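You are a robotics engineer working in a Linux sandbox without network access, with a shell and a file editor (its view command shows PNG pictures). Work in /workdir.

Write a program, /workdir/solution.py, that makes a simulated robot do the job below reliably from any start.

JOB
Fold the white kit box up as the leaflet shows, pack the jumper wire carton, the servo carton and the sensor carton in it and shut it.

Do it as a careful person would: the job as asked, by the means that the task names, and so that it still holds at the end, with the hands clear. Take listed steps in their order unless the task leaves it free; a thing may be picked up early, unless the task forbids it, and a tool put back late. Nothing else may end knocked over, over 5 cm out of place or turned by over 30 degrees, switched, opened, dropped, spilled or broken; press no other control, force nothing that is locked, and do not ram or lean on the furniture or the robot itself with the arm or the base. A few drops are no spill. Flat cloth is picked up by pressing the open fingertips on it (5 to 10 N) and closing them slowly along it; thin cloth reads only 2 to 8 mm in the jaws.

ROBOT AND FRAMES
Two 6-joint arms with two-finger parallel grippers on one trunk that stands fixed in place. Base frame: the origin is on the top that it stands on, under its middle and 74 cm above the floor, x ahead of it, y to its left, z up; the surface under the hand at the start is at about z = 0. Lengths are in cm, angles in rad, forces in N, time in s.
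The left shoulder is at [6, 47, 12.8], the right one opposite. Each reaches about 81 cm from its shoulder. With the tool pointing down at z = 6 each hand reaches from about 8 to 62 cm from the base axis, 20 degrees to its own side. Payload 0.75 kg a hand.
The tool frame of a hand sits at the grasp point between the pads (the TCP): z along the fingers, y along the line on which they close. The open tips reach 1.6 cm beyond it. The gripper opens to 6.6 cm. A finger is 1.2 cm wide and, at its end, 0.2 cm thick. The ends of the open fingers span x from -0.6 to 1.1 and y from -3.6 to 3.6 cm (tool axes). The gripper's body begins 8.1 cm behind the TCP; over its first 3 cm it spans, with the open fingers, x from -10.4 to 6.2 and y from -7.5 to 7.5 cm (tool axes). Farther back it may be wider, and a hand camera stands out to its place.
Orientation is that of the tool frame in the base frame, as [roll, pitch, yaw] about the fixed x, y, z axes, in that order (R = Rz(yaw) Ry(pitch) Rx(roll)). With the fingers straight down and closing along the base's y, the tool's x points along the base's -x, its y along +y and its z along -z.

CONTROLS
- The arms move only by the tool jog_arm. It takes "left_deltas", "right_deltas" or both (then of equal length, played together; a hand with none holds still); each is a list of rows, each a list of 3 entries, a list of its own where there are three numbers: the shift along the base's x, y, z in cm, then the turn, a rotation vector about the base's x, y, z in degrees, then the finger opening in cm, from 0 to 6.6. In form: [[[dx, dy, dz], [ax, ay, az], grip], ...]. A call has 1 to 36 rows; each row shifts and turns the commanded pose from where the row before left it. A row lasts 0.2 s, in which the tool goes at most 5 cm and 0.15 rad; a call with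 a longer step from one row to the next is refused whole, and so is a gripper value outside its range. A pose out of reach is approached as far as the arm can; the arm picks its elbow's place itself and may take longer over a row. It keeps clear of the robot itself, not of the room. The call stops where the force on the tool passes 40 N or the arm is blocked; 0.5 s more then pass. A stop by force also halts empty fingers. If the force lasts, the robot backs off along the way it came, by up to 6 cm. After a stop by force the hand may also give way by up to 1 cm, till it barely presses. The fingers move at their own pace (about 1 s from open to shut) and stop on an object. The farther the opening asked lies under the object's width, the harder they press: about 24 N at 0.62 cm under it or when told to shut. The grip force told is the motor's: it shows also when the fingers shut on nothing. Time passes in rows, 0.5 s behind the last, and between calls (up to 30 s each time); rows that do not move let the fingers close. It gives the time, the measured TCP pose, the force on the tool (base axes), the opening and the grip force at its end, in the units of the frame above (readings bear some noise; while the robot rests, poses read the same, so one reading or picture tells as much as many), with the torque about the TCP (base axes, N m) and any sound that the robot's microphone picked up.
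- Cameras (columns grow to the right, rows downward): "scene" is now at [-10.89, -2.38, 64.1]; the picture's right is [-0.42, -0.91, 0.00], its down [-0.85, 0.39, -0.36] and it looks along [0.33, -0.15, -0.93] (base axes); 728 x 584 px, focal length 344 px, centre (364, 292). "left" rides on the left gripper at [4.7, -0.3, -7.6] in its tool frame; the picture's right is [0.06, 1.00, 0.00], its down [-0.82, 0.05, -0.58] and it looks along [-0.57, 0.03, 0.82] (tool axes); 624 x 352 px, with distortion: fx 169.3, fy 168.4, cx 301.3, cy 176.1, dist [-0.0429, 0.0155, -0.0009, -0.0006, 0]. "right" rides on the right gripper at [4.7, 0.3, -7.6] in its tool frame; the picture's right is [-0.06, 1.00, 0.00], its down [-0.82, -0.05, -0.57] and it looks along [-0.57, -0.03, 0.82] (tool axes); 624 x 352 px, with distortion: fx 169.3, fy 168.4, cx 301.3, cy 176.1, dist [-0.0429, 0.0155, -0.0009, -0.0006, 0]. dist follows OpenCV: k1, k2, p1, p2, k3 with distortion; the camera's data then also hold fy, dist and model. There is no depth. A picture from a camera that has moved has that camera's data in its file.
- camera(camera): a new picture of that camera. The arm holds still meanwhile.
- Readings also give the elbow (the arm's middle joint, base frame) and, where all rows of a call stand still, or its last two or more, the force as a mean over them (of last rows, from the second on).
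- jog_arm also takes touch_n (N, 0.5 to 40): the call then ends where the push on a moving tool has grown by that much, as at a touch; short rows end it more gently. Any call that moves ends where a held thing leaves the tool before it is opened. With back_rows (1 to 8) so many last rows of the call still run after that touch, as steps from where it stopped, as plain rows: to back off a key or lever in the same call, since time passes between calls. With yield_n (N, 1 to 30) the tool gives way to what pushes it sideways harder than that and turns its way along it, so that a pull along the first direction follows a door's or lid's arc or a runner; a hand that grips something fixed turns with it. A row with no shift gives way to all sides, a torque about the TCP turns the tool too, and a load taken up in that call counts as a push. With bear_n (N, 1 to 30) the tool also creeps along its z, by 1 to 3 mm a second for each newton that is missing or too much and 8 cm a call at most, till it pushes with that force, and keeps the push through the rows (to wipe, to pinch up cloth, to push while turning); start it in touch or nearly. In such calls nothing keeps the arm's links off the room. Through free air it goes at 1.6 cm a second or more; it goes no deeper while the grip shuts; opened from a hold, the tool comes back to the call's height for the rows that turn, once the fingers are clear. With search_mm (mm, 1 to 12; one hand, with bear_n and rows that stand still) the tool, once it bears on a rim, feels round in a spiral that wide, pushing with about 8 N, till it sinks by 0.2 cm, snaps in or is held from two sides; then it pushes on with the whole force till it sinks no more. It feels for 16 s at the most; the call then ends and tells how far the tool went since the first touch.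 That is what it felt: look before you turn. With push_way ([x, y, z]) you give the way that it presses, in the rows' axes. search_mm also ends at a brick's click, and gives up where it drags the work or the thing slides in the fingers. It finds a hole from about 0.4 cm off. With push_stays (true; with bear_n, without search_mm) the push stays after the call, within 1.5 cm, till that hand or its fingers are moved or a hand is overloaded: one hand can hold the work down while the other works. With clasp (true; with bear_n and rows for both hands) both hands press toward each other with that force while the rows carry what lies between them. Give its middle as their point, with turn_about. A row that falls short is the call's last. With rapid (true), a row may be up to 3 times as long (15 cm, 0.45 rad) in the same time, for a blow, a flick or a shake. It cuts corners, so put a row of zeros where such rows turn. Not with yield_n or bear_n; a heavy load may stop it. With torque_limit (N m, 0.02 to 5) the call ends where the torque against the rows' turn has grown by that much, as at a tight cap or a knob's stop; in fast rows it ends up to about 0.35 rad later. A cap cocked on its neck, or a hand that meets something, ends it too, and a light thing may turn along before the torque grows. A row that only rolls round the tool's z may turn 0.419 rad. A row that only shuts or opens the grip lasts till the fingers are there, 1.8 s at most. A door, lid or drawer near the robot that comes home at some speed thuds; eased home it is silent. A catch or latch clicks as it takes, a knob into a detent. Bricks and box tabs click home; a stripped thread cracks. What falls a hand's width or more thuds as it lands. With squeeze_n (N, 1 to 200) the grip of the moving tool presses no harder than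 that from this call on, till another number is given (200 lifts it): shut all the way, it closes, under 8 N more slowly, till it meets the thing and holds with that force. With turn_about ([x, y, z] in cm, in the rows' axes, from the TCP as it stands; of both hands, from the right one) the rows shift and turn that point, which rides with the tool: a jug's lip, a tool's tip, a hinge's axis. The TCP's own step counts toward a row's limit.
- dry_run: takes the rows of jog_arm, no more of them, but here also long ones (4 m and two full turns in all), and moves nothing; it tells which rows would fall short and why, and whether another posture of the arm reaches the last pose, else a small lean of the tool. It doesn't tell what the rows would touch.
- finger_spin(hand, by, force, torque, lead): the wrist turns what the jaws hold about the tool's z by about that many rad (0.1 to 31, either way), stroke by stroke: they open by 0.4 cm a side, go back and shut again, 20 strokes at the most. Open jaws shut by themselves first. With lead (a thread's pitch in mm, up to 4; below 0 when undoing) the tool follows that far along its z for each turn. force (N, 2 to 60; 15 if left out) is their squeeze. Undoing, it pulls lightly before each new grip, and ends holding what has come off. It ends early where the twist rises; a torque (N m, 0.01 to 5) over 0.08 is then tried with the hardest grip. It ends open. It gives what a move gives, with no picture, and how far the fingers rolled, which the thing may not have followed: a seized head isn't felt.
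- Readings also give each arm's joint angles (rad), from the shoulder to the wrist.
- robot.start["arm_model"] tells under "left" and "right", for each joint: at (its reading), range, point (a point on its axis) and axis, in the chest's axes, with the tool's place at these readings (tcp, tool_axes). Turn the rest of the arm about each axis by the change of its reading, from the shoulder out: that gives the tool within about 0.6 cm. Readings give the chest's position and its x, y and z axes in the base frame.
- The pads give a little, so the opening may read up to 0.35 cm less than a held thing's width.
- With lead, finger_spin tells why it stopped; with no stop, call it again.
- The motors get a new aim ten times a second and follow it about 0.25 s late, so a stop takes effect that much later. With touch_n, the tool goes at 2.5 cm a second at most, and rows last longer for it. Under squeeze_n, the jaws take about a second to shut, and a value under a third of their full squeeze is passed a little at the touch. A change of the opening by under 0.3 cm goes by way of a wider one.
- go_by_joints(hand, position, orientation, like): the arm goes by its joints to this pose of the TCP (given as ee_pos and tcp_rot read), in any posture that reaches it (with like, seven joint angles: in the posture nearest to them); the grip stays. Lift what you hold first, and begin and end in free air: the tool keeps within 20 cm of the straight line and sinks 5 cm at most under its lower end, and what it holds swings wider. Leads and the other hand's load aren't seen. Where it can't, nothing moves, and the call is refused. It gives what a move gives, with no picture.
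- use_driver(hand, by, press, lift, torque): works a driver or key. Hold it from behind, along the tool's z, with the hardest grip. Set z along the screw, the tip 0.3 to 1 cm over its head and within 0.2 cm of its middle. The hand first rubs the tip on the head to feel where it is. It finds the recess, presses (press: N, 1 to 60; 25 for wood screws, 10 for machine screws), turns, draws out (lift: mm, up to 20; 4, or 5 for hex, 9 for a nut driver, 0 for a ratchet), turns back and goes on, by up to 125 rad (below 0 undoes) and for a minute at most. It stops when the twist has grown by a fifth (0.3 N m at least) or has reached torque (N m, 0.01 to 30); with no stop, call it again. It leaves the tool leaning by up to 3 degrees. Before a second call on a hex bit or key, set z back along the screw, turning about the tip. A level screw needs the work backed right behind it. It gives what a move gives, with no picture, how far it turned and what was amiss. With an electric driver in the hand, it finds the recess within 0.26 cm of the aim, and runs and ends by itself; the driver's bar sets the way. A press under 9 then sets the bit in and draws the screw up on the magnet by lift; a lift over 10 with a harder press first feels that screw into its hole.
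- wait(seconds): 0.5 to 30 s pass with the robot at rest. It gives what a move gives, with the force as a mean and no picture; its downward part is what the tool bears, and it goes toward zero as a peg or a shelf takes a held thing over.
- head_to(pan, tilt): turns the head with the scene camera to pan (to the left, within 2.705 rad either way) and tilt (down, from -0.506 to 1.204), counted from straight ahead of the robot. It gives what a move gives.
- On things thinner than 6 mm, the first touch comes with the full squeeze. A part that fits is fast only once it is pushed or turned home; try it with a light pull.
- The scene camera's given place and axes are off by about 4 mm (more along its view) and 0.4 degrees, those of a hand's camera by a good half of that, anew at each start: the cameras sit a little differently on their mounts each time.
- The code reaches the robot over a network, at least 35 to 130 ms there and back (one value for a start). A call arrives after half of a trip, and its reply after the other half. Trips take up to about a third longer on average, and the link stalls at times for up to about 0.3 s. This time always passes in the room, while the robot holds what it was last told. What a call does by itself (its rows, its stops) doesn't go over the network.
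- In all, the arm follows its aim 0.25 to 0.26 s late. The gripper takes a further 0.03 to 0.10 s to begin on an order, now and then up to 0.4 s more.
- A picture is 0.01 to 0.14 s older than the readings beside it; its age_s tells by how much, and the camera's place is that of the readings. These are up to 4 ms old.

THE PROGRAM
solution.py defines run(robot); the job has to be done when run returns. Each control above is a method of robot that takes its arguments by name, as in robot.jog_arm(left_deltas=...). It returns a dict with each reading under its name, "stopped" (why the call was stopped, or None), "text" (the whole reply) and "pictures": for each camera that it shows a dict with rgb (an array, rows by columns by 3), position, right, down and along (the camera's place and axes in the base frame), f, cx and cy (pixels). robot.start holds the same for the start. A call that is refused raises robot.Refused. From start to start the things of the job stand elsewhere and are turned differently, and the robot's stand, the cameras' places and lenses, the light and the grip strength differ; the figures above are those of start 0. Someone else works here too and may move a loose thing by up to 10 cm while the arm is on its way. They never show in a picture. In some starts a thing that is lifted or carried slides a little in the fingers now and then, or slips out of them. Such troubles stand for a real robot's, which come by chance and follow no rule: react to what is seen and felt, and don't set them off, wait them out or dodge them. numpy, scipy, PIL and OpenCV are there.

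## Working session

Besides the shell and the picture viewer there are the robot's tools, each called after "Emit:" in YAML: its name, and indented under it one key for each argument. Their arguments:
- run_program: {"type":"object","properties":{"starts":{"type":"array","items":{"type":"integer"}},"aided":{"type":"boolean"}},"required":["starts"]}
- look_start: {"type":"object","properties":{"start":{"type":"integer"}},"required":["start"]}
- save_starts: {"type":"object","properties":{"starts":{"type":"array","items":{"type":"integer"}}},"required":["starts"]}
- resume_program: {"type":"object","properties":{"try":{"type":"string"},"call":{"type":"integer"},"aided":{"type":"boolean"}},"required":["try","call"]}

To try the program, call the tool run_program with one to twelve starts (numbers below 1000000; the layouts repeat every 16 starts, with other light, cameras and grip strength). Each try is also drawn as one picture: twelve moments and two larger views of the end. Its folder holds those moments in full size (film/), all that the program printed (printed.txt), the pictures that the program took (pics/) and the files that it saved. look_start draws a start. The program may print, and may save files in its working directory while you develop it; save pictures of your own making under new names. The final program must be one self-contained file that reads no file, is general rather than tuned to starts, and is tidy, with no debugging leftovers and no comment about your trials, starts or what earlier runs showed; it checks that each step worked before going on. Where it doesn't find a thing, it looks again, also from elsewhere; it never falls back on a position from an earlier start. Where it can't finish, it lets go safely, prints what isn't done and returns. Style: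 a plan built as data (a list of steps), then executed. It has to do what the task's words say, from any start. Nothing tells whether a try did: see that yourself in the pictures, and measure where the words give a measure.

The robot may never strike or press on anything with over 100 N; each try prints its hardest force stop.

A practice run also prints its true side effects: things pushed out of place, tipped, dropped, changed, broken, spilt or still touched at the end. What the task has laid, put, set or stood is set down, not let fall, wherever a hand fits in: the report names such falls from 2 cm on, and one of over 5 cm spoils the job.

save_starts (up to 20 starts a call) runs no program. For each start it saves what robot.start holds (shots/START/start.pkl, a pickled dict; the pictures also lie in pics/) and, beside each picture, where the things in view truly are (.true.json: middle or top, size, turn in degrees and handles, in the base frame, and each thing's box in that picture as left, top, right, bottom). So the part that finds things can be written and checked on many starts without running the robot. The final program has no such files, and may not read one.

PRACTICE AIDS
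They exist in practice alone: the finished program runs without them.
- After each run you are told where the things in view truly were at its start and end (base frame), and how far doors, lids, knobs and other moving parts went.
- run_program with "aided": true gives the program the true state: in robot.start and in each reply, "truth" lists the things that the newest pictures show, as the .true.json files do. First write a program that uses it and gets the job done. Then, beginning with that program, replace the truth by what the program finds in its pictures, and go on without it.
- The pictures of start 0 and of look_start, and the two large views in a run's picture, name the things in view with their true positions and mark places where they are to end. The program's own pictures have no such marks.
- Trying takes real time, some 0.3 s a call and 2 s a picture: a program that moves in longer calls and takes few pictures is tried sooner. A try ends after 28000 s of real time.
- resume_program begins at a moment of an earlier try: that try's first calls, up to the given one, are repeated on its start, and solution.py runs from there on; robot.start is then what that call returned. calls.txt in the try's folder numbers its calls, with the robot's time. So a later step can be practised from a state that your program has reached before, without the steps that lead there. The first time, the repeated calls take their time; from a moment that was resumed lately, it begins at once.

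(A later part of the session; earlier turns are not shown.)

```bash
cd /workdir; cat src/70_pack* src/60_steps*
```

```text
# ---------------------------------------------------------------- packing and shutting

class Pack(Step):
    """A carton is laid on the box's floor, lengthwise from front to back."""

    def __init__(self, name, u, v):
        self.name, self.place = name, vec(u, v, 2 * HALF)

    def __str__(self):
        return "the " + self.name

    def done(self, job):
        return self.name in job.packed

    def pose(self, site, end, lean):
        return grasp(Lying(site.at(self.place), site.box.yaw + 90), end, lean, CARTONS[self.name].size[1] + 1)

    def parts(self, job):
        job.seek(self.name)
        poses = {(hand, end, lean): [lifted(self.pose(job.site, end, lean), height) for height in (0, CARRY)]
                 for hand in HANDS for end in (0, 180) for lean in LEANS}
        ways = [Way({hand: poses[hand, end, lean]}, room, hand=hand, flip=flip, end=end, lean=lean)
                for hand, flip, lean, room in job.grasps(self.name) for end in (0, 180)]
        if not ways:
            raise Trouble("no hand can take it")
        return [ways]

    def do(self, job, way):
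        job.pick(way.hand, self.name, way.flip, way.lean)
        job.hover(way.hand, self.pose(job.site, way.end, way.lean)._replace(grip=0), CARRY)
        job.set_down(way.hand, self.pose(job.site, way.end, way.lean))
        laid = find_carton(job.view(way.hand), self.name, self.place[2])
        job.say("   laid", laid and job.site.own(laid.p) - self.place, laid and laid.yaw - job.box.yaw)  # DEV
        if not laid or norm(job.site.own(laid.p) - self.place) < 2:
            job.packed.add(self.name)


def lid(back, top):
    return {"back": back, "lid": top}


class Lid(Step):
    """One hand holds the box down by its front while the other lifts the lid by its flap and pushes it over. The first
    then cups lid and flap, tucks them in and presses the lid down, while the other backs the box."""

    PUSH = [(32, 2.2), (28.3, 2), (23.5, 7), (17.5, 11), (13, 13), (9, 14), (5.8, 13.6), (7.3, 8.8), (5, 8.5), (2.5, 9), (1, 9.7)]
    AWAY = [(-1, 1.2), (-7, 3), (-8, 12)]  # how the holding hand leaves
    ROUND = [(3, 12), (12, 9), (11.5, 3.8), (9.1, 3.8)]
    TUCK = [(65, 80), (67, 100), (69, 116), (74, 116)]  # the lid's angle and the flap's
    DOWN = [(76, -42), (78, -25), (80, -8), (85, 5), (90, 8)]  # the lid's angle and the tool's lean

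    def __str__(self):
        return "the lid"

    def done(self, job):
        return job.box.folds["back"] + job.box.folds["lid"] > 172

    def shapes(self, site):
        return [lid(*angles) for angles in ((15, 0), (35, 0), (55, 0), (70, 10), (90, 15), (90, 40), (90, 65))]

    def outcomes(self, site):
        return [lid(0, 0), lid(16, 0), lid(37, 40), lid(80, 75)]

    def hold(self, site, v=0.0, z=0.0):
        axes = slant(90, 0, -42)
        return site.pose(vec(0, v - 7.5, z + 5.4 + sole(axes)), axes, 5)

    def pinch(self, site, way, back, grip):
        flap = site.fold("flap")
        shape = Box(0, 0, 0, {"back": back, "flap": flap})
        return site.pose(shape.on("flap", (0, 32.5, 0)), slant(way.yaw, 0, 90 - flap - back), grip)

    def poke(self, site, v, z):
        return site.pose(vec(0, v, z), slant(-90, 0, 45))

    def cup(self, site, way, top, flap, clear=0.0):
        shape = Box(0, 0, 0, {"back": 89, "lid": top, "flap": flap})
        upper, lower = shape.on("lid", (0, 27.4, -0.35 - clear)), shape.on("flap", (0, 32.7, -0.2 - clear))
        across = upper - lower
        return site.pose((upper + lower) / 2, slant(way.yaw, 0, -math.degrees(math.atan2(across[2], across[1]))), norm(across))

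    def press(self, site, way, top, lean):
        return site.pose(Box(0, 0, 0, lid(89, top)).on("lid", (0, 27.4, -0.35)), slant(way.yaw, 0, lean), 3.4, Y)

    def parts(self, job):
        site, lifts, tucks = job.site, *([Way({}, AMPLE - 0.4 * k, yaw=yaw) for k, yaw in enumerate((180, 0))] for _ in range(2))
        pokes = [self.poke(site, *at) for at in (self.PUSH[0], self.PUSH[3], self.PUSH[-1], self.ROUND[-1])]
        holds = [self.hold(site, *shift) for shift in self.AWAY]
        for lift, tuck in zip(lifts, tucks):
            lift.poses = {site.back: [self.pinch(site, lift, back, 3) for back in (0, 18, 36, 54)] + pokes}
            tuck.poses = {site.front: [*holds, self.cup(site, tuck, 60, 62), self.cup(site, tuck, *self.TUCK[-1]),
                                       self.press(site, tuck, *self.DOWN[-1])]}
        return [lifts, tucks]

    def do(self, job, lift, tuck):
        job.press(job.site.front, self.hold(job.site))
        job.show("held", job.site.front)  # DEV
        if job.box.folds["back"] < 9:
            self.set_ajar(job, lift)
        self.shut(job, tuck)

    def set_ajar(self, job, way):
        def pose(back, grip=0):
            return self.pinch(job.site, way, back, grip)

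        hand = job.site.back
        job.pinch(hand, pose(0, 3))
        job.stroke(hand, *map(pose, np.linspace(4, 54, 12)), step=1.5)
        job.call("wait", seconds=5)
        job.show("back", *HANDS)  # DEV
        job.assume(lid(16, 0))
        free = pose(20, 3)
        job.stroke(hand, *map(pose, (45, 36, 27, 20)), *[free] * 3, free._replace(p=free.p - 4 * free.R[:, 2]), step=1.5)

    def shut(self, job, way):
        pusher, tucker = job.site.back, job.site.front
        job.hover(pusher, self.poke(job.site, *self.PUSH[0]), 3)
        job.stroke(pusher, *[self.poke(job.site, *at) for at in self.PUSH], step=0.8)
        job.show("pushed", *HANDS)  # DEV
        job.assume(lid(90, 58), 2)
        job.stroke(tucker, *[self.hold(job.site, *shift) for shift in self.AWAY], step=2)
        job.belief.loosen({"x": 0.3, "y": 0.6, "yaw": 1, "flap": 3})
        job.stroke(tucker, *sweep(tucker, job.pose(tucker), lifted(self.cup(job.site, way, 60, 62, 0.5), 3)), step=3)
        job.look(tucker)
        job.stroke(tucker, self.cup(job.site, way, 60, 62, 0.5), self.cup(job.site, way, 64, 64))
        job.show("cupped", tucker)  # DEV
        job.assume(lid(37, 40), 8)
        job.stroke(pusher, *[self.poke(job.site, *at) for at in self.ROUND], step=1.5)
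        for angles in self.TUCK:
            job.stroke(tucker, self.cup(job.site, way, *angles), step=0.5)
            job.show(str(angles), *HANDS)  # DEV
        for angles in self.DOWN:
            job.stroke(tucker, self.press(job.site, way, *angles), step=0.6)
            job.show(str(angles), tucker)  # DEV
        job.lean_on(tucker, 14)
        job.call("wait", seconds=10)
        job.show("leant", tucker)  # DEV
        gaping = job.fingertip(tucker, Y)[2] > 6.0
        job.assume({**lid(86, 83 if gaping else 93), "flap": 88}, 1.5)
        job.lift(tucker, 8)
        job.stroke(pusher, self.poke(job.site, 13, 5))

# ---------------------------------------------------------------- folding the walls

class Step:
    """A step tells the ways to do each of its parts, the shapes that the box passes on the way, and those in which it
    may be left. It is judged by what the box then looks like."""

    def shapes(self, site):
        return []

    def outcomes(self, site):
        return []


def with_holders(site, ways, holders):
    """Each way of a working hand, joined with those poses of the other hand that hold the card and leave it room."""
    joined, panels = [], panel_solids(site.box)
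    holders = [(hand, [pose, lifted(pose, 6)], 2.7 + off_things(hand, pose, panels)) for hand, pose in holders]
    for way in ways:
        (worker, work), = way.poses.items()
        for k, (hand, held, free) in enumerate(holder for holder in holders if holder[0] != worker):
            room = min(between_hands({worker: pose, hand: held[0]}) for pose in work)
            joined.append(Way(**{**vars(way), "poses": {worker: work, hand: held}, "hand": worker, "held": held[0],
                                 "worth": min(way.worth - 0.05 * k, room + 1, free)}))
    return joined


class Bend(Step):
    """A panel is lifted off the table and bent over so far that it springs back to where it should rest."""

    LIFT = [2, 5, 10, 17, 25, 33, 41, 49]
    PUSHES = [11, 11, 11.5, 11.5, 10.5, 9, 7, 5]

    def __init__(self, part, s, crease, width, top, seconds, rest):
        self.part, self.s, self.crease, self.width = part, s, crease, width
        self.top, self.seconds, self.rest = top, seconds, rest
        self.out = s * X if s else Y

    def __str__(self):
        return "the " + {1: "far ", -1: "near ", 0: ""}[self.s] + self.part

    def done(self, job):
        return (job.site.fold(self.part, self.s) > self.rest - 14
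                or any(job.box.folds[ear] > 70 for ear in self.ears(job.site)))

    def ears(self, site):
        return [name for name in FOLDS if PANELS[name].parent == site.name(self.part, self.s)]

    def shapes(self, site):
        return [{site.name(self.part, self.s): angle} for angle in (12, 45, 90)]

    def outcomes(self, site):
        return [{site.name(self.part, self.s): angle} for angle in (0, 20, 40, 60)]

    def axes(self, way, lean):
        along = way.along * (lean - 7)
        return slant(way.yaw, self.s * lean, along) if self.s else slant(way.yaw, 0, lean)

    def pose(self, site, way, degrees, beyond):
        """The pose that has the outer fingertip under the panel."""
        point = swing(way.hinge, self.out, degrees, self.width + beyond, 0.1)
        return site.pose(point, self.axes(way, way.lean), 3.0, self.out)

    def parts(self, job):
        site, ways = job.site, []
        for hand, offset, lean, flip in itertools.product((site.back, site.front), (0, 4), (26, 16), (0, 180)):
            end = site.end(hand)
            if self.s:
                v = (22.5 if self.part == "wing" else 0) + offset * end
                way = Way({}, hinge=vec(self.crease * self.s, v, HALF), yaw=90 * end + flip, along=0.6 * end, lean=lean)
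                holders = [(other(hand), pressing(site, other(hand), (3.5 - self.crease) * self.s, v, tilt, -10 * self.s))
                           for tilt in (32, 44)]
            elif end > 0:
                way = Way({}, hinge=vec(offset, self.crease, HALF), yaw=180 + flip, along=0, lean=lean)
                holders = [(site.front, pressing(site, site.front, offset, 18.5, tilt)) for tilt in (32, 44)]
            else:
                continue
            edges = [swing(way.hinge, self.out, angle, self.width + 0.6) for angle in (0, self.LIFT[-1])]
            work = [site.pose(edge, self.axes(way, 7), OPEN, self.out) for edge in edges]
            work += [self.pose(site, way, *at) for at in ((40, 1.5), (4, 1), (80, -0.9), (self.top, -0.9))]
            way.poses, way.worth = {hand: work}, AMPLE - offset / 40 - (26 - lean) / 30 - flip / 900
            ways += with_holders(site, [way], holders)
        return [ways]

    def do(self, job, way):
        def pose(degrees, beyond=-0.9):
            return self.pose(job.site, way, degrees, beyond)

        hand, name, along = way.hand, job.site.name(self.part, self.s), np.cross(Z, self.out)
        job.press(other(hand), way.held, 6 * self.out, 21)
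        way.hinge = way.hinge + along * ((job.fingertip(other(hand)) - way.hinge) @ along)
        edge = [swing(way.hinge, self.out, angle, self.width) for angle in [0] + self.LIFT]
        pushes = np.array([-push * swing(0, self.out, angle / 2, 1) for angle, push in zip(self.LIFT, self.PUSHES)])
        for more in (1, 1.12, 1.25, 1, 1.25):
            start = max(4, job.box.folds[name] - 12)
            if start < 10:
                job.scoop(hand, edge, more * pushes, self.out, self.axes(way, 7))
                job.stroke(hand, pose(40, 1.5), pose(20, 1.2), step=1.5)
            else:
                job.travel(hand, pose(start, 2))
            job.stroke(hand, pose(start, 1), *map(pose, np.arange(start, 100, 8)), pose(100))
            job.look(hand, [{name: 0}, {name: 92}])
            job.show("scooped")  # DEV
            if job.box.folds[name] > 35:
                break
            job.lift(hand)
        else:
            raise Trouble("its edge can't be caught")
        job.stroke(hand, *map(pose, np.linspace(106, self.top, 8)))
        for _ in range(7):
            tip = job.fingertip(hand, self.out) - way.hinge
            short = self.top - 3 - math.degrees(math.atan2(tip[2], tip @ self.out))
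            job.show(f"over {-short:.1f}", hand, finger=self.out)  # DEV
            if short < 0 or job.strain() > 33:
                break
            job.bear(hand, 3.5 * job.site.R @ swing(0, self.out, self.top + 90, 1))
        job.call("wait", seconds=self.seconds)
        job.assume({name: self.rest - 0.6 * max(short, 0)})
        job.assume({ear: -38 for ear in self.ears(job.site)}, 5)
        back = 0.45 * self.top
        job.stroke(hand, *map(pose, np.linspace(self.top - 10, back, 6)), pose(back, 1.5), step=2)
        job.park(hand)
        job.lift(other(hand), 6)


class Ear(Step):
    """An ear is pinched and turned about its crease."""

    TOP, SECONDS = 150, 20

    def __init__(self, s, end):
        self.s, self.end, self.part = s, end, "back ear" if end > 0 else "front ear"

    def __str__(self):
        return "the " + ("far " if self.s > 0 else "near ") + self.part

    def done(self, job):
        return job.site.fold(self.part, self.s) > 70

    def pose(self, site, way, degrees, grip, side=89):
        ear = named(self.part, self.s)
        shape = Box(0, 0, 0, {named("side", self.s): side, ear: degrees})
        axes = shape.frames[ear][0] @ frame(-self.s * X, -self.s * self.end * way.flip * Z)
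        return site.pose(shape.on(ear, (12.1 * self.s, 12.4 * self.end, 0)), axes, grip)

    def parts(self, job):
        site, ways = job.site, []
        for hand, flip in itertools.product(HANDS, (1, -1)):
            way = Way({}, AMPLE - 0.1 * (flip < 0) - 0.2 * (site.end(hand) != self.end), flip=flip)
            angles = np.linspace(site.fold(self.part, self.s), self.TOP, 7)
            way.poses = {hand: [self.pose(site, way, angle, 2.6) for angle in angles]}
            ways.append(way)
        spots = {site.front: [(-3 * self.s, -11.2, 32), (-3 * self.s, -17, 32), (-5 * self.s, -17, 44)],
                 site.back: [(-3 * self.s, 11.2, 20), (-3 * self.s, 18, 20), (-5 * self.s, 24, 32)]}
        return [with_holders(site, ways, [(hand, pressing(site, hand, *spot)) for hand in HANDS for spot in spots[hand]])]

    def do(self, job, way):
        def pose(degrees, grip=0):
            return self.pose(job.site, way, degrees, grip)

        hand, name, side = way.hand, job.site.name(self.part, self.s), job.site.name("side", self.s)
        job.press(other(hand), way.held)
        job.belief.loosen({name: 2 + 5 * len(job.mishaps[str(self)]), side: 2})
        job.hover(hand, pose(job.box.folds[name], 4.6), 4)
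        start = job.box.folds[name]
        job.pinch(hand, self.pose(job.site, way, start, 4.6, job.box.folds[side]))
        job.assume({name: 10}, 20)
        job.stroke(hand, *map(pose, np.linspace(start + 10, self.TOP, 18)), step=1.2)
        job.call("wait", seconds=self.SECONDS)
        job.show("top", hand)  # DEV
        if not job.has_card(hand):
            raise Trouble("it has slipped out")
        job.assume({name: 90, side: 90}, 2)
        job.stroke(hand, *map(pose, np.linspace(self.TOP - 10, 90, 6)), *[pose(90, 2.6)] * 3, lifted(pose(90, 2.6), 4), step=1.2)
        job.park(hand)
        job.lift(other(hand), 6)


def front(wall, top, inner):
    return {"front": wall, "top": top, "inner": inner}


def on_inner_wall(u, folds, along, under=0.2):
    """The point on the inner wall's outer face, so far from its crease."""
    return Box(0, 0, 0, front(*folds)).on("inner", (u, -14.45 - along, -under))


def front_ways(site, stops):
    """The ways to work at the front, through stops of place, lean and opening, with the floor held down."""
    ways = [Way({site.front: [site.pose(vec(0, v, z), slant(yaw, 0, lean), grip, -Y) for v, z, lean, grip in stops]},
                AMPLE - yaw / 900, yaw=yaw) for yaw in (0, 180)]
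    return with_holders(site, ways, [(site.back, pressing(site, site.back, 0, 5, lean)) for lean in (22, 33)])


class RaiseFront(Step):
    """The front wall is raised by the inner wall's edge, so that the crease under the top strip gives way first."""

    LIFT = [(0, 0, 0), (0, 1, 1), (0, 2.5, 2.5), (0, 5, 5), (1, 9, 9), (4, 13, 13), (9, 20, 14), (15, 32, 14), (22, 48, 14),
            (28, 62, 14)]
    PUSHES = [9, 9, 9, 8, 5, 4, 4, 4, 4]
    OVER = [(0, 5, 2), (8, 14, 4), (20, 22, 8), (41, 34, 12), (60, 48, 14), (76, 62, 14), (86, 72, 14)]

    def __str__(self):
        return "the front wall"

    def done(self, job):
        return job.box.folds["front"] > 25

    def shapes(self, site):
        return [front(28, 62, 14), front(4, 13, 13)]

    def outcomes(self, site):
        return [front(0, 0, 0), front(39, 31, 0)]

    def parts(self, job):
        return [front_ways(job.site, [(-20, 0.1, -7, OPEN), (-11, 9, -7, OPEN), (-17, 9.5, -24, 3),
                                      (-20.6, 0.7, -24, 3), (-6, 11, -24, 3)])]

    def do(self, job, way):
        def pose(point):
            return job.site.pose(point, slant(way.yaw, 0, -24), 3, -Y)

        hand = way.hand
        job.press(other(hand), way.held, -5 * Y, 20)
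        u = job.fingertip(other(hand))[0]
        over = [on_inner_wall(u, folds, 3.8) for folds in self.OVER]
        edge = [on_inner_wall(u, folds, 4.95, 0) for folds in self.LIFT]
        for more in (1, 1.12, 1.25, 1, 1.25):
            job.scoop(hand, edge, more * np.outer(self.PUSHES, Y), -Y, slant(way.yaw, 0, -7))
            job.stroke(hand, *[pose(vec(u, v, z)) for v, z in ((-17, 9.5), (-20.5, 5.5), (-20.6, 0.7))], step=2)
            job.show("ajar")  # DEV
            job.stroke(hand, *map(pose, over))
            job.look(hand, [front(0, 0, 0), front(89, 66, 10)])
            job.show("scooped")  # DEV
            if job.box.folds["front"] > 45:
                break
            job.lift(hand)
        else:
            raise Trouble("its edge can't be caught")
        job.call("wait", seconds=2)
        job.assume(front(39, 31, 0))
        job.stroke(hand, *map(pose, over[:1:-1]), step=1.5)
        job.lift(hand, 4)
        job.park(hand)
        job.lift(other(hand), 6)


class RollFront(Step):
    """One finger backs the front wall while the other turns the inner wall in over the ears. Both walls are then
    pinched low down and rocked till the tabs click into the floor."""

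    # The three creases, then how far from its crease the inner wall is pushed, and the tool's lean.
    ROLL = [(70, 55, 12, 4, 25), (86, 80, 15, 3.8, 25), (86, 95, 25, 3.5, 25), (86, 95, 48, 3.2, 17), (86, 92, 62, 3.2, 6)]
    ROCK = [-4, 7, -6, 10, -8, 12, -10, 12, -12, 12]

    def __str__(self):
        return "the inner wall"

    def done(self, job):
        return job.box.folds["inner"] > 80

    def outcomes(self, site):
        return [front(39, 31, 0), front(52, 56, 32)]

    def parts(self, job):
        return [front_ways(job.site, [(-18.5, 3.5, -25, 4.4), (-9, 5, -25, 4.8), (-11, 2, 5, 4.2), (-9, 1.4, -12, 1), (-9, 1.4, 12, 1)])]

    def do(self, job, way):
        def roll(wall, top, inner, along, lean):
            tip = on_inner_wall(u, (wall, top, inner), along)
            gap = np.clip((tip[1] + 9.3) / math.cos(lean * DEG), 1.2, 5) if wall > 80 else 4.4
            return job.site.pose(tip, slant(way.yaw, 0, -lean), gap, Y)

        def low(grip, lean, z=1.4):
            return job.site.pose(vec(u, -9.0 + max(grip, 1.4) / 2, z), slant(way.yaw, 0, lean), grip)

        hand, clicks = way.hand, job.clicks
        job.press(other(hand), way.held)
        u, (wall, top, inner) = job.fingertip(other(hand))[0], (job.box.folds[name] for name in front(0, 0, 0))
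        job.travel(hand, roll(wall - 16, top - 10, inner, 4, 25))
        job.look(hand)
        job.assume(front(52, 56, 32), 10)
        for stop in [(wall, top, inner, 4, 25)] + self.ROLL:
            job.stroke(hand, roll(*stop), step=0.6)
            job.show(str(np.round(stop)), hand, finger=Y)  # DEV
        job.stroke(hand, *[low(4.2, 0, 2.8)] * 3, *[low(4.2, 5)] * 2)
        job.stroke(hand, *[low(grip, 5) for grip in (3.4, 2.6, 1.8, 1.0, 0, 0)])
        job.show("shut", hand)  # DEV
        for lean in self.ROCK:
            if job.clicks > clicks:
                job.assume(front(90, 85, 95), 2)
                break
            job.stroke(hand, *[low(0, lean)] * 2)
            job.show(f"rock {lean}", hand)  # DEV
        job.stroke(hand, *[low(3, 0)] * 4, low(3, 0, 7.5))
        job.park(hand)
        job.lift(other(hand), 6)
```

```bash
cd /workdir; cat src/50_hands* src/58_job* src/90_main* src/x_dev.py
```

```text
# ---------------------------------------------------------------- the hands at work

def other(hand):
    return HANDS[hand == HANDS[0]]


def lifted(pose, height, grip=None):
    return Pose(pose.p + height * Z, pose.R, pose.grip if grip is None else grip)


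def sweep(hand, a, b):
    """Poses from a to b with the fingertips going straight and the wrist turning as its joints allow."""
    qa, qb = (joints(hand, pose.p, pose.R) for pose in (a, b))
    n = max(1, math.ceil(max(norm(tip_of(b) - tip_of(a)) / 4, np.abs(qb - qa)[3:].max() / 0.3)))
    axes = [chain(hand, qa + (qb - qa) * (k + 1) / n).R for k in range(n - 1)] + [b.R]
    return [Pose(tip - R @ TIP, R, b.grip) for tip, R in zip(np.linspace(tip_of(a), tip_of(b), n + 1)[1:], axes)]


def carried(pose, old, new):
    """The pose that stands to the new box as the given one does to the old."""
    return Pose(new.at(old.own(pose.p)), new.R @ old.R.T @ pose.R, pose.grip)


def parked(hand, grip=OPEN):
    return Pose(vec(22, -45 * SIDE[hand], 25), slant(180), grip)


class Hands(Rig):
    """The robot's hands, kept clear of each other and of what stands on the table."""

    def __init__(self, robot):
        super().__init__(robot)
        self.room, self.cartons = Room(np.ones(GROUND.shape[:2], bool), np.zeros(GROUND.shape[:2])), {}

    @property
    def site(self):
        return Site(self.box)

    def fingertip(self, hand, way=None):
        """Where the fingertips are at the box: their middle, or the tip of the finger on that side."""
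        pose, site = self.pose(hand), self.site
        across = pose.R[:, 1] * (0 if way is None else np.sign(pose.R[:, 1] @ site.R @ way))
        return site.own(tip_of(pose) + self.arms[hand].gap / 2 * across)

    def clearance(self, hand, pose, things=()):
        return min(between_hands({hand: pose, other(hand): self.pose(other(hand))}), off_things(hand, pose, things),
                   self.room.for_hand(hand, [pose])[0], 1.2 + gripper(pose).points[:, 2].min())

    def travel(self, hand, goal):
        """Takes a free hand to a pose, by the shortest of several ways that leaves it room."""
        def room(pose):
            return min(self.clearance(hand, pose._replace(grip=grip), things) for grip in {now.grip, goal.grip})

        now, things = self.pose(hand), panel_solids(self.box) + [carton_solid(*one) for one in self.cartons.items()]
        need = min(2.0, room(now) - 0.3, room(goal) - 0.3)
        if self.clearance(hand, goal) < -0.2:
            self.rooms("goal", hand, [goal])  # DEV
            raise Trouble(f"the {hand} hand has no room where it has to go")
        ways = []
        for height, back in itertools.product((0, 9, 13, 18, 26), (0 * X, 8 * SIDE[hand] * Y, 16 * SIDE[hand] * Y, -9 * X)):
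            ends = [lifted(pose, max(0, height - tip_of(pose)[2])) for pose in (now, goal)]
            middle = [pose._replace(p=pose.p - back) for pose in ends if back.any()]
            stops = [now, ends[0], *middle, ends[1], goal]
            ways.append([pose for a, b in zip(stops, stops[1:]) if norm(a.p - b.p) > 0.01 for pose in sweep(hand, a, b)] + [goal])
        best = (-99, None)
        for way in sorted(ways, key=lambda way: len(trace(now, way, 4))):
            least = 99
            for pose in trace(now, way, 2):
                least = min(least, room(pose))
                if least <= best[0]:
                    break
            else:
                best = (least, way)
                if least >= need:
                    break
        if best[0] < min(need, 0.4):
            self.rooms("way", hand, trace(now, best[1], 2))  # DEV
            raise Trouble(f"the {hand} hand has no free way")
        self.move({hand: best[1]}, step=4)
        if not self.arms[hand].known:
            self.anchor(hand)
            self.move({hand: [goal]})

    def stroke(self, hand, *path, step=1.0, push=None, lead=1.0, **options):
        """Moves a hand that touches the work."""
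        if min(self.clearance(hand, pose) for pose in path) < min(-0.2, self.clearance(hand, self.pose(hand)) - 0.2):
            self.rooms("work", hand, path)  # DEV
            raise Trouble(f"the {hand} hand has no room for its work")
        self.move({hand: path}, step, {hand: push} if push is not None else None, lead, free=False, **options)

    def assume(self, shape, doubt=4):
        for name, angle in shape.items():
            self.belief.expect(name, angle, doubt if angle else 1)

    def look(self, camera, shapes=(), view=None, slide=0.25):
        """Refines what is believed from a picture. The box may have slid, and may have taken one of the shapes.
        Gives the share of its edges that were found in place."""
        view = view or self.view(camera)
        votes = self.room.evidence(view)
        if len(shapes) > 1:
            covers = [view.cover(self.box.folded(shape)) for shape in shapes]
            scores = np.array([votes[cover].sum() for cover in covers])
            leads = (scores - scores[0]) / [np.abs(votes[cover ^ covers[0]]).sum() + 150 for cover in covers]
            self.say("   leads", leads)  # DEV
            self.assume(shapes[max(np.flatnonzero(leads > 0.25), key=lambda k: scores[k], default=0)], 5)
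        vague = {name: (angle, doubt) for name, angle in self.box.folds.items() if (doubt := self.belief.doubt(name)) > 7}
        self.belief.loosen({"x": slide, "y": slide, "yaw": 3.5 * slide})
        if vague:
            self.belief.see(camera, view, self.arms.get(camera))
        for name, (angle, doubt) in reversed(vague.items()):
            offsets = np.arange(-14, 15) * doubt / 5
            scores = [votes[view.cover(self.box.folded({name: angle + off}))].sum() - abs(off) / 2 for off in offsets]
            self.belief.expect(name, angle + offsets[np.argmax(scores)], 4)
        sight = self.belief.see(camera, view, self.arms.get(camera))
        self.sighted(sight, votes)  # DEV
        return sum(sight.found.values()) / (sum(sight.shown.values()) + 1)

    def survey(self):
        return Survey(self.view("scene"), robot_bodies({hand: self.pose(hand) for hand in HANDS}))

    def has_strayed(self):
        """Whether the head sees the box elsewhere than it is believed to be."""
        survey = self.survey()
        here, near = (survey.find_box(self.box, *search)[0] for search in ((0.8, (-2, 0, 2)), (12, range(-30, 31, 3))))
        self.say(f"   strayed? {here:.2f} {near:.2f}")  # DEV
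        return near > 1.15 * here + 0.04

    def hover(self, hand, pose, height):
        """Takes a hand above a pose at the box and looks; gives that pose as it then seems."""
        box = self.box
        self.travel(hand, lifted(pose, height))
        if self.look(hand) < 0.22 and self.has_strayed():
            raise Trouble("the box isn't where it was")
        return carried(pose, box, self.box)

    def land(self, hand, pose):
        """Sets the fingertips down gently from a little above."""
        self.stroke(hand, *[lifted(pose, height) for height in (1, 0.3, 0, 0)], push=-2 * Z)

    def press(self, hand, pose, brace=None, force=18):
        """Sets the fingertips down on a pose at the box and leaves them pressing, and bracing it that way."""
        self.land(hand, self.hover(hand, pose, 2.5))
        self.lean_on(hand, force)
        if brace is not None:
            self.bear(hand, self.site.R @ brace)

    def lean_on(self, hand, force):
        """Presses down with so much, as far as the arm's strain allows."""
        for _ in range(6):
            felt = self.arms[hand].force
            missing = min(force - felt[2], 32 - norm(felt))
            if missing < 2:
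                return
            self.bear(hand, -min(missing, 8) * Z)

    def pinch(self, hand, pose):
        """Shuts the fingers on card at a pose at the box."""
        pose = self.hover(hand, pose, 4)
        self.stroke(hand, pose, *[pose._replace(grip=0)] * 5)
        self.show("pinched", hand)  # DEV
        if not self.has_card(hand):
            raise Trouble("the fingers have missed the card")

    def has_card(self, hand):
        return 0.07 < self.arms[hand].gap < 1.5

    def strain(self):
        return max(norm(arm.force) for arm in self.arms.values())

    def lift(self, hand, height=3.0):
        self.stroke(hand, lifted(self.pose(hand), height))

    def park(self, hand):
        if norm(self.pose(hand).p - parked(hand).p) > 3:
            self.travel(hand, parked(hand, self.arms[hand].aim.grip))

    def back_off(self, hand):
        """Lets go of what the hand holds or presses on, and draws it back along its fingers."""
        pose = self.pose(hand)
        if tip_of(pose)[2] < 16 and self.arms[hand].gap > 0.07:
            pose = pose._replace(grip=min(OPEN, self.arms[hand].gap + 1.5))
        if tip_of(pose)[2] < 16:
            self.move({hand: [pose] * 3 + [pose._replace(p=pose.p - 3 * pose.R[:, 2] + 1.5 * Z)]}, 1.0, free=False)

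# ---------------------------------------------------------------- looking about, moving the box and the cartons

HEAD = [(0, 1.2), (0.35, 1.1), (-0.35, 1.1), (0, 0.95)]  # pan and tilt, the usual one first
CARRY = 6.8  # how high a carton is lifted
LEANS = (0, 22, -22)  # of a hand that takes a carton


def grasp(lying, flip, lean, grip):
    """The pose that has the fingers on a carton's long sides."""
    axes = turn(Z, lying.yaw + flip) @ slant(0, lean)
    return Pose(lying.p + 0.7 * Z - axes @ TIP, axes, grip)


class Job(Hands):
    """What all steps share."""

    def __init__(self, robot):
        super().__init__(robot)
        self.head, self.packed = None, set()
        self.mishaps = defaultdict(list)  # for each step, the places of the box at which it has failed
        self.shunned = Counter()  # how often each way to carry the box has failed

    def surveys(self):
        """Views of the table from the head with the hands out of the way: the usual one, then others."""
        for hand in HANDS * 2:
            with suppress(Trouble):
                self.park(hand)
        for aim in HEAD:
            if aim != self.head:
                self.call("head_to", pan=aim[0], tilt=aim[1])
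                self.head = aim
            yield self.survey()

    def begin(self):
        """Finds the blank, the table and what stands on it, and learns from the blank how the hands are off."""
        for hand in HANDS:
            self.anchor(hand)
        self.move({hand: sweep(hand, self.pose(hand), parked(hand)) for hand in HANDS}, 4)
        survey = self.find_box(Box(*WORK), 99, range(0, 360, 3))
        self.find_cartons(survey.view, CARTONS)
        known = survey.outlines(self.box) + [hull(cast(survey.view, carton_solid(*one).points)) for one in self.cartons.items()]
        table = survey.table()
        self.room = Room(table, survey.heights(table, known))
        self.belief.see("scene", survey.view)
        for hand in HANDS:
            self.calibrate(hand)

    def calibrate(self, hand):
        site = self.site
        end = site.end(hand)
        for height, yaw, u in ((18, 180, 4), (11, 90 * end, 11), (8, 180 - 45 * end, -3)):
            poses = [site.pose(vec(u + du, v * end, height), slant(yaw, 0, 15 * end), OPEN)
                     for v in (9, 15, 21, 27, 33) for du in (0, -6, 6, 12)]
            pose = next((pose for pose in poses if self.clearance(hand, pose) > 1.8), None)
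            if pose:
                self.travel(hand, pose)
                self.look(hand, slide=0)
        self.park(hand)

    def find_box(self, box, reach=14, turns=range(-36, 37, 3)):
        """Looks for the box round where it was, then everywhere. Gives the survey that shows it."""
        for survey in self.surveys():
            score, (x, y, yaw) = survey.find_box(box, reach, turns)
            self.say(f"   find {score:.2f} {x:.1f} {y:.1f} {yaw:.0f}")  # DEV
            if score > 0.22:
                if norm(vec(x, y, 0) - self.box.centre) > 1.3 or abs(yaw - self.box.yaw) > 3.5:
                    for key, value, doubt in (("x", x, 0.7), ("y", y, 0.7), ("yaw", yaw, 2)):
                        self.belief.expect(key, value, doubt)
                return survey
            reach = 99
        raise Trouble("the box can't be found")

    def find_cartons(self, view, names):
        for name in names:
            lying = find_carton(view, name)
            if lying and not (name in self.packed and np.abs(self.box.own(lying.p)).max() < 8):
                self.packed.discard(name)
                self.cartons[name] = lying

    def seek(self, name):
        """Looks about for a carton whose place isn't known."""
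        views = (survey.view for survey in self.surveys())
        while name not in self.cartons:
            view = next(views, None)
            if not view:
                raise Trouble(f"the {name} can't be found")
            self.find_cartons(view, [name])

    def locate(self, shapes=()):
        """Finds the box and the cartons anew. The box may have taken one of the shapes."""
        view = self.find_box(self.box).view
        self.look("scene", [{}, *shapes], view, 0.5)
        self.find_cartons(view, CARTONS)
        self.show("located")  # DEV

    def make_room(self, steps):
        """Brings the box to where one of the steps can be done. Gives that step and the ways to do its parts."""
        for tried in range(14):
            places = Places(self.site, self.room, self.cartons, lambda way: 6 * tried + 25 * self.shunned[way.name])
            _, need, place = places.best([Need(step, self) for step in steps])
            legs, there = places.route(place), Shifts(self.box.centre, places.shifts.moves[place])
            self.say(f"plan {need.step} room {need.room(self.room, there)[0]:.1f} move {there.moves[0]} legs {[len(m) for _, m in legs]}")  # DEV
            if need.room(self.room, there)[0] < 0.3:
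                raise Trouble(f"there is no room for {need.step}")
            ways = need.ways(self.room, there)
            passed = Shifts(self.box.centre, np.vstack([moves for _, moves in legs] + [there.moves]))
            taken = np.vstack([*passed.of(places.points), there.of(need.ground(ways))[0]])
            in_the_way = [name for name, lying in self.cartons.items() if gaps(taken, STAY, name, lying)[0] < 1.2]
            if in_the_way:
                self.put_aside(in_the_way[0], taken)
                self.locate()
            elif legs:
                self.carry_box(*legs[0])
            else:
                return need.step, ways
        raise Trouble("the box won't go where it should")

    def carry_box(self, way, moves):
        """Takes hold of the box and leads it through the moves."""
        box = self.box
        self.shunned[way.name] += 1
        for hand, (pose,) in way.poses.items():
            if way.pinched:
                self.pinch(hand, pose)
            else:
                self.press(hand, carried(pose, box, self.box), force=15)
        places = [Box(*(box.place + move)) for move in moves[1:]]
< truncated 57 characters >e(grip=0) for place in places] for hand, (pose,) in way.poses.items()}
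        drag = moves[-1] - moves[max(0, len(moves) - 3)]
        pushes = {hand: self.arms[hand].push + 3 * vec(*drag[:2], 0) / (norm(drag[:2]) + 0.1) for hand in paths}
        self.move(paths, 1.0, None if way.pinched else pushes, free=False)
        self.show("carried", *paths)  # DEV
        for key, value in zip(("x", "y", "yaw"), places[-1].place):
            self.belief.expect(key, value, 3 if key == "yaw" else 1)
        for hand, path in paths.items():
            last = path[-1]._replace(grip=3) if way.pinched else self.pose(hand)
            self.stroke(hand, *[last] * 3 * way.pinched, lifted(last, 4))
        self.locate()
        self.shunned[way.name] -= norm((self.box.place - places[-1].place) / (2, 2, 7)) < 1

    def grasps(self, name):
        """The ways to take a carton where it lies: hand, flip and lean, with the room that they leave."""
        lying = self.cartons[name]
        things = panel_solids(self.box) + [carton_solid(*one) for one in self.cartons.items() if one[0] != name]
        for hand, flip, lean in itertools.product(HANDS, (0, 180), LEANS):
            poses = [lifted(grasp(lying, flip, lean, OPEN), height) for height in (0, CARRY)]
            room = min(AMPLE, 1 + self.room.for_hand(hand, poses)[0], 1.5 + off_things(hand, poses[0], things))
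            if room > 0.8:
                yield hand, flip, lean, room - abs(lean) / 60

    def put_aside(self, name, taken):
        """Takes a carton to a free spot, far out of the way of the taken points."""
        lying, site, options = self.cartons[name], self.site, []
        spots = GROUND[::6, ::6].reshape(-1, 3)
        others = [carton_solid(*one).points for one in self.cartons.items() if one[0] != name]
        free = np.min([Room.read(self.room.table, spots), Room.read(self.room.space, spots + Z),
                       *(spatial.cKDTree(points[:, :2]).query(spots[:, :2])[0] - 1 for points in [taken] + others)], 0)
        spots = spots[free > CARTONS[name].size[0] / 2 + 3]
        shifts = Shifts(lying.p, [(*(spot - lying.p)[:2], angle) for spot in spots for angle in (0, 45, -45, 90, -90)])
        out = np.repeat(np.minimum(-site.mirror * spots[:, 1] - 0.1 * np.abs(spots[:, 0] - 22), 42), 5)
        for hand, flip, lean, room in self.grasps(name):
            rooms = self.room.for_hand(hand, [lifted(grasp(lying, flip, lean, OPEN), z) for z in (0, CARRY)], shifts)
            worth = 20 * np.minimum(rooms, 2) + 20 * room + out - np.abs(shifts.moves[:, 2]) / 45 - 999 * (rooms < 1)
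            options += [(worth[k], hand, flip, lean, k) for k in np.argsort(-worth)[:1] if worth[k] > -500]
        if not options:
            raise Trouble(f"the {name} can't be put out of the way")
        _, hand, flip, lean, k = max(options)
        goal = Lying(lying.p + shifts.moves[k] * (1, 1, 0), lying.yaw + shifts.moves[k, 2])
        self.say("   aside", name, hand, flip, lean, goal)  # DEV
        self.pick(hand, name, flip, lean)
        self.travel(hand, lifted(grasp(goal, flip, lean, 0), CARRY))
        self.set_down(hand, grasp(goal, flip, lean, OPEN))
        self.cartons[name] = goal

    def pick(self, hand, name, flip, lean):
        lying, width = self.cartons[name], CARTONS[name].size[1]
        self.travel(hand, lifted(grasp(lying, flip, lean, OPEN), 6))
        near = find_carton(self.view(hand), name)
        self.say("   near", near, self.things.get(name, {}).get("centre"), self.things.get(name, {}).get("yaw"))  # DEV
        if not near or norm(near.p - lying.p) > 3:
            raise Trouble(f"the {name} isn't where it was")
        lying = near._replace(yaw=lying.yaw + (near.yaw - lying.yaw + 90) % 180 - 90)
        self.stroke(hand, *[lifted(grasp(lying, flip, lean, OPEN), z) for z in (3, 0)], *[grasp(lying, flip, lean, 0)] * 4, step=1.5)
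        self.show("gripped", hand)  # DEV
        if abs(self.arms[hand].gap - width + 0.1) > 0.6:
            raise Trouble(f"the fingers have missed the {name}")
        self.load = name
        del self.cartons[name]
        self.stroke(hand, lifted(grasp(lying, flip, lean, 0), CARRY), step=2)

    def set_down(self, hand, pose):
        """Lowers the carton in the fingers to the pose, allowing for how it has slid, and opens them as that has it."""
        if abs(self.arms[hand].gap - CARTONS[self.load].size[1] + 0.1) > 0.6:
            raise Trouble(f"the {self.load} has slipped out")
        tip = tip_of(self.pose(hand))
        held = find_carton(self.view(hand), self.load, tip[2] - 0.7)
        self.say("   held", held and held.p - tip)  # DEV
        if held and 0.5 < norm((held.p - tip)[:2]) < 4:
            pose = pose._replace(p=pose.p - (held.p - tip) * (1, 1, 0))
        self.stroke(hand, *[lifted(pose, z, 0) for z in (5, 0, 0)], step=1.5, push=-2 * Z)
        self.show("down", hand)  # DEV
        self.load = None
        self.stroke(hand, pose, pose, pose, lifted(pose, CARRY), step=2)

    def scoop(self, hand, edge, pushes, out, axes):
        """Lifts a flat panel so that it stays ajar: a fingertip on the table presses against its edge, till the card
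        gives way a little, and takes it along the given places of the edge, pushing as told at each."""
        def pose(point):
            return self.site.pose(point + (sole(axes) - HALF) * Z, axes, OPEN, out)

        def sunk():
            return (self.fingertip(hand, out) - edge[0]) @ out

        self.hover(hand, pose(edge[0] + 0.55 * out), 2)
        self.land(hand, pose(edge[0] + 0.55 * out))
        down = self.pose(hand)
        self.say("   touch", self.fingertip(hand, out) - edge[0])  # DEV
        self.belief.touch(self.arms[hand], (self.site.at(self.fingertip(hand, out)) - down.p) @ down.R, sole(axes) - 0.05)
        self.stroke(hand, *[pose(edge[0] - 0.1 * out)] * 3, push=self.site.R @ pushes[0] - 2 * Z)
        self.show("pressed", hand, other(hand), finger=out)  # DEV
        self.stroke(hand, *[pose(point + sunk() * out) for point in edge[1:]], push=pushes @ self.site.R.T, step=1.2)
        self.stroke(hand, pose(edge[-1] + 1.3 * unit(edge[-1] - edge[0] + 6 * out)), step=0.7)
        self.belief.loosen({"x": 0.3, "y": 0.3, "yaw": 1})

    def clear_hands(self):
        """Lets go with both hands, the one that works before the one that holds."""
        self.load = None
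        for hand in sorted(HANDS, key=lambda hand: -self.arms[hand].push[2]):
            with suppress(Trouble):
                self.back_off(hand)


# ---------------------------------------------------------------- the plan

# The groups are done in this order, the steps within a group in any.
PLAN = [
    [Bend("side", s, crease=9.15, width=5.11, top=152, seconds=30, rest=93) for s in (1, -1)],
    [Ear(s, end) for end in (1, -1) for s in (1, -1)],
    [RaiseFront()],
    [RollFront()],
    [Pack("jumper wire carton", -3.3, 1.2)],
    [Pack("servo carton", 3.2, 4.2)],
    [Pack("sensor carton", 3.2, -3.0)],
    [Bend("wing", s, crease=8.7, width=4.05, top=160, seconds=25, rest=100) for s in (1, -1)],
    [Bend("flap", 0, crease=30.04, width=4.22, top=122, seconds=0.5, rest=63)],
    [Lid()],
]
TRIES = 7  # for each step


def undone(job):
    """The steps that are left, in their groups."""
    return [left for group in PLAN if (left := [step for step in group if not step.done(job)])]


def attempt(job, steps):
    """Tries one of the steps, and looks at what has come of it."""
    step = steps[0]
    try:
        step, ways = job.make_room(steps)
        job.say(f"== {step}", *[f"{k}={v:.1f}" if isinstance(v, float) else f"{k}={v}" for way in ways for k, v in vars(way).items() if k not in ("poses", "held", "along")])  # DEV
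        step.do(job, *ways)
    except Trouble as trouble:
        print(f"Trouble with {step}: {trouble}.")
        job.show("trouble", *HANDS)  # DEV
        job.clear_hands()
    job.locate(step.outcomes(job.site))
    if not step.done(job):
        job.mishaps[str(step)].append(job.box.place)


def run(robot):
    job = Job(robot)
    try:
        job.begin()
        while undone(job) and all(len(places) < TRIES for places in job.mishaps.values()):
            attempt(job, undone(job)[0])
    except Trouble as trouble:
        print(f"Giving up: {trouble}.")
        job.clear_hands()
    left = ", ".join(str(step) for group in undone(job) for step in group)
    print(f"Not done: {left}." if left else "The box is folded, packed and shut.")

# ================= DEV ONLY
import pickle, copy, os, traceback, time as _time
np.set_printoptions(precision=2, suppress=True, linewidth=200)
_out = open("out.txt", "w")
_print = print
def print(*a): _print(*a, file=_out, flush=True)
TN={'front wall':'front','wall top':'top','inner wall':'inner','back wall':'back','lid flap':'flap','right lid wing':'right wing','left lid wing':'left wing'}
SHORT={'front':'F','top':'T','inner':'I','back':'B','lid':'L','flap':'P','right side':'Sr','left side':'Sl','right front ear':'fr','left front ear':'fl','right back ear':'br','left back ear':'bl','right wing':'Wr','left wing':'Wl'}
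MAXT = 6
_Room = Room.__init__
def _room(s, table, heights): s.given = (table, heights.astype(np.float16)); _Room(s, table, heights)
Room.__init__ = _room
class Job(Job):
    def __init__(s, robot):
        s.robot = robot; s.log = []; s.hist = []; s.true = {}; s.things = {}; s.tilt = 0; s.calls = 0; s.shown = {}; s.fresh = set()
        t = robot.start["time_s"]; s.resumed = t > 1; globals()["A"] = s
        if s.resumed:
            import glob
            H = min((h for f in glob.glob("/workdir/states/*.pkl") for h in pickle.load(open(f, "rb"))),
                    key=lambda h: abs(h[0] - t) * 0.01 + np.abs(h[2] - np.r_[robot.start["left_ee_pos"], robot.start["right_ee_pos"]]).sum() + h[3] * -1e-13)
            s.hist = [H]; print("resumed", H[0], t); s.restore(H[1]); s.reply = robot.start
        else:
            super().__init__(robot)
        s.note(robot.start)
    def begin(s):
        if not s.resumed: super().begin(); s.mark(); s.show("begun")
    def dump(s):
        d = {k: v for k, v in s.__dict__.items() if k not in ("robot", "log", "hist", "reply", "arms", "belief", "room", "resumed")}
        d["arms"] = {h: {**a.__dict__, "aim": tuple(a.aim)} for h, a in s.arms.items()}; d["belief"] = s.belief.__dict__
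        def plain(v):
            if isinstance(v, tuple) and hasattr(v, "_fields"): return ("NT", type(v).__name__, [plain(x) for x in v])
            if isinstance(v, dict): return {k: plain(x) for k, x in v.items()}
            if isinstance(v, list): return [plain(x) for x in v]
            return v
        return {**copy.deepcopy(plain(d)), "room": s.room.given}
    def restore(s, d):
        def rich(v):
            if isinstance(v, tuple) and len(v) == 3 and isinstance(v[0], str) and v[0] == "NT": return globals()[v[1]](*[rich(x) for x in v[2]])
            if isinstance(v, dict): return {k: rich(x) for k, x in v.items()}
            if isinstance(v, list): return [rich(x) for x in v]
            return v
        d = rich(copy.deepcopy(d)); s.arms = {}; table, heights = d.pop("room"); s.room = Room(table, heights.astype(float))
        for h, a in d.pop("arms").items():
            s.arms[h] = Arm.__new__(Arm); s.arms[h].__dict__.update(a); s.arms[h].aim = Pose(*a["aim"])
        s.belief = Belief.__new__(Belief); s.belief.__dict__.update(d.pop("belief")); s.__dict__.update(d)
    def mark(s): s.hist.append((s.reply["time_s"], s.dump(), np.r_[s.reply["left_ee_pos"], s.reply["right_ee_pos"]], _time.time()))
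    def locate(s, *a): super().locate(*a); s.mark()
    def note(s, r):
        for t in r.get("truth", []):
            k = t["name"].replace("white kit box ", ""); k = TN.get(k, k)
            if k == "white kit box": s.true.update(x=t["centre"][0], y=t["centre"][1], yaw=t["yaw"]); s.tilt = t["tilt"]
            elif k in FOLDS: s.true[k] = t["now"]
            else: s.things[k] = t
    def call(s, control, **a):
        s.calls += 1; r = super().call(control, **a); s.note(r)
        extra = [l for l in r.get("text", "").split("\n") if l and not l.startswith(("time_s", "left_", "right_", "chest", "head", "left joints", "right joints", "stops so far", "truth"))]
        if extra and control != "camera": print("   !", r.get("time_s"), [e[:110] for e in extra])
        if control == "camera":
            cam = a["camera"]; pic = dict(r["pictures"][cam]); pic["rgb"] = cv2.imencode(".jpg", pic["rgb"], [cv2.IMWRITE_JPEG_QUALITY, 97, cv2.IMWRITE_JPEG_SAMPLING_FACTOR, cv2.IMWRITE_JPEG_SAMPLING_FACTOR_444])[1]
            s.log.append(dict(cam=cam, n=s.calls, pic=pic, r={k: v for k, v in s.reply.items() if k not in ("pictures", "truth", "text")}, true=dict(s.true), things=dict(s.things), x=s.belief.x.copy(), P=s.belief.P.astype(np.float32), mounts=s.belief.mounts))
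        return r
    def say(s, *a): print(*a)
    def errs(s):
        B = s.belief; e = {k: (B.x[B.KEYS.index(k)] - v + 180) % 360 - 180 for k, v in s.true.items()}
        if not e: return "(%.1f,%.1f,%.0f)" % tuple(B.x[:3])
        return "err(%.2f,%.2f,%.1f) " % tuple(e.get(k, 0) for k in ("x", "y", "yaw")) + " ".join(f"{SHORT[k]}{v:+.0f}" for k, v in e.items() if k in FOLDS and abs(v) > 3)
    def sighted(s, S, votes):
        L = s.log[-1]; L.update(x1=s.belief.x.copy(), uv=S.uv.astype(np.float32), good=S.good)
        print(f"   look#{s.calls} {L['cam'][0]} {sum(S.found.values())}/{sum(S.shown.values())} bad={(votes[S.view.cover(s.box)] < 0).sum() / (1 + np.abs(votes[S.view.cover(s.box)]).sum()):.2f} d={(L['x1'] - L['x'])[:3].round(1)}", s.errs())
    troubles = 0
    def show(s, tag, *hs, finger=None):
        if tag == "trouble":
            s.troubles += 1
            if s.troubles > MAXT: s.show("last trouble", *hs); raise RuntimeError("enough")
        txt = ""; b = s.site; T = s.true; old = s.shown
        for h in hs:
            txt += f" |{h[0]} {s.fingertip(h, finger).round(2)} F={(s.arms[h].force @ b.R).round().astype(int)} g={s.arms[h].gap:.2f}"
        print(f"#{s.calls} {s.reply['time_s']:.0f}s {tag} ({T.get('x')},{T.get('y')},{T.get('yaw')},t{s.tilt})", " ".join(f"{SHORT[k]}={v:.0f}" for k, v in T.items() if k in FOLDS and abs(v - old.get(k, 0)) > 1.5), txt)
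        s.shown = {k: (v if abs(v - old.get(k, 0)) > 1.5 else old.get(k, 0)) for k, v in T.items()}
    def rooms(s, tag, h, poses):
        o = other(h); print("   room", tag, "hands %.1f room %.1f spare %.2f low %.1f" % (min(between_hands({h: p, o: s.pose(o)}) for p in poses), s.room.for_hand(h, poses)[0], min(spare(joints(h, p.p, p.R)) for p in poses), min(gripper(p).points[:, 2].min() for p in poses)), "tip", tip_of(poses[-1]))
_run = run
def run(robot):
    try: _run(robot)
    except Exception: print("\n".join(l for l in traceback.format_exc().split("\n") if "~~" not in l and "^^" not in l)[-900:])
    A.show("END"); print(A.true)
    pickle.dump(A.log, open("log.pkl", "wb")); pickle.dump(A.hist, open("state.pkl", "wb"))
```

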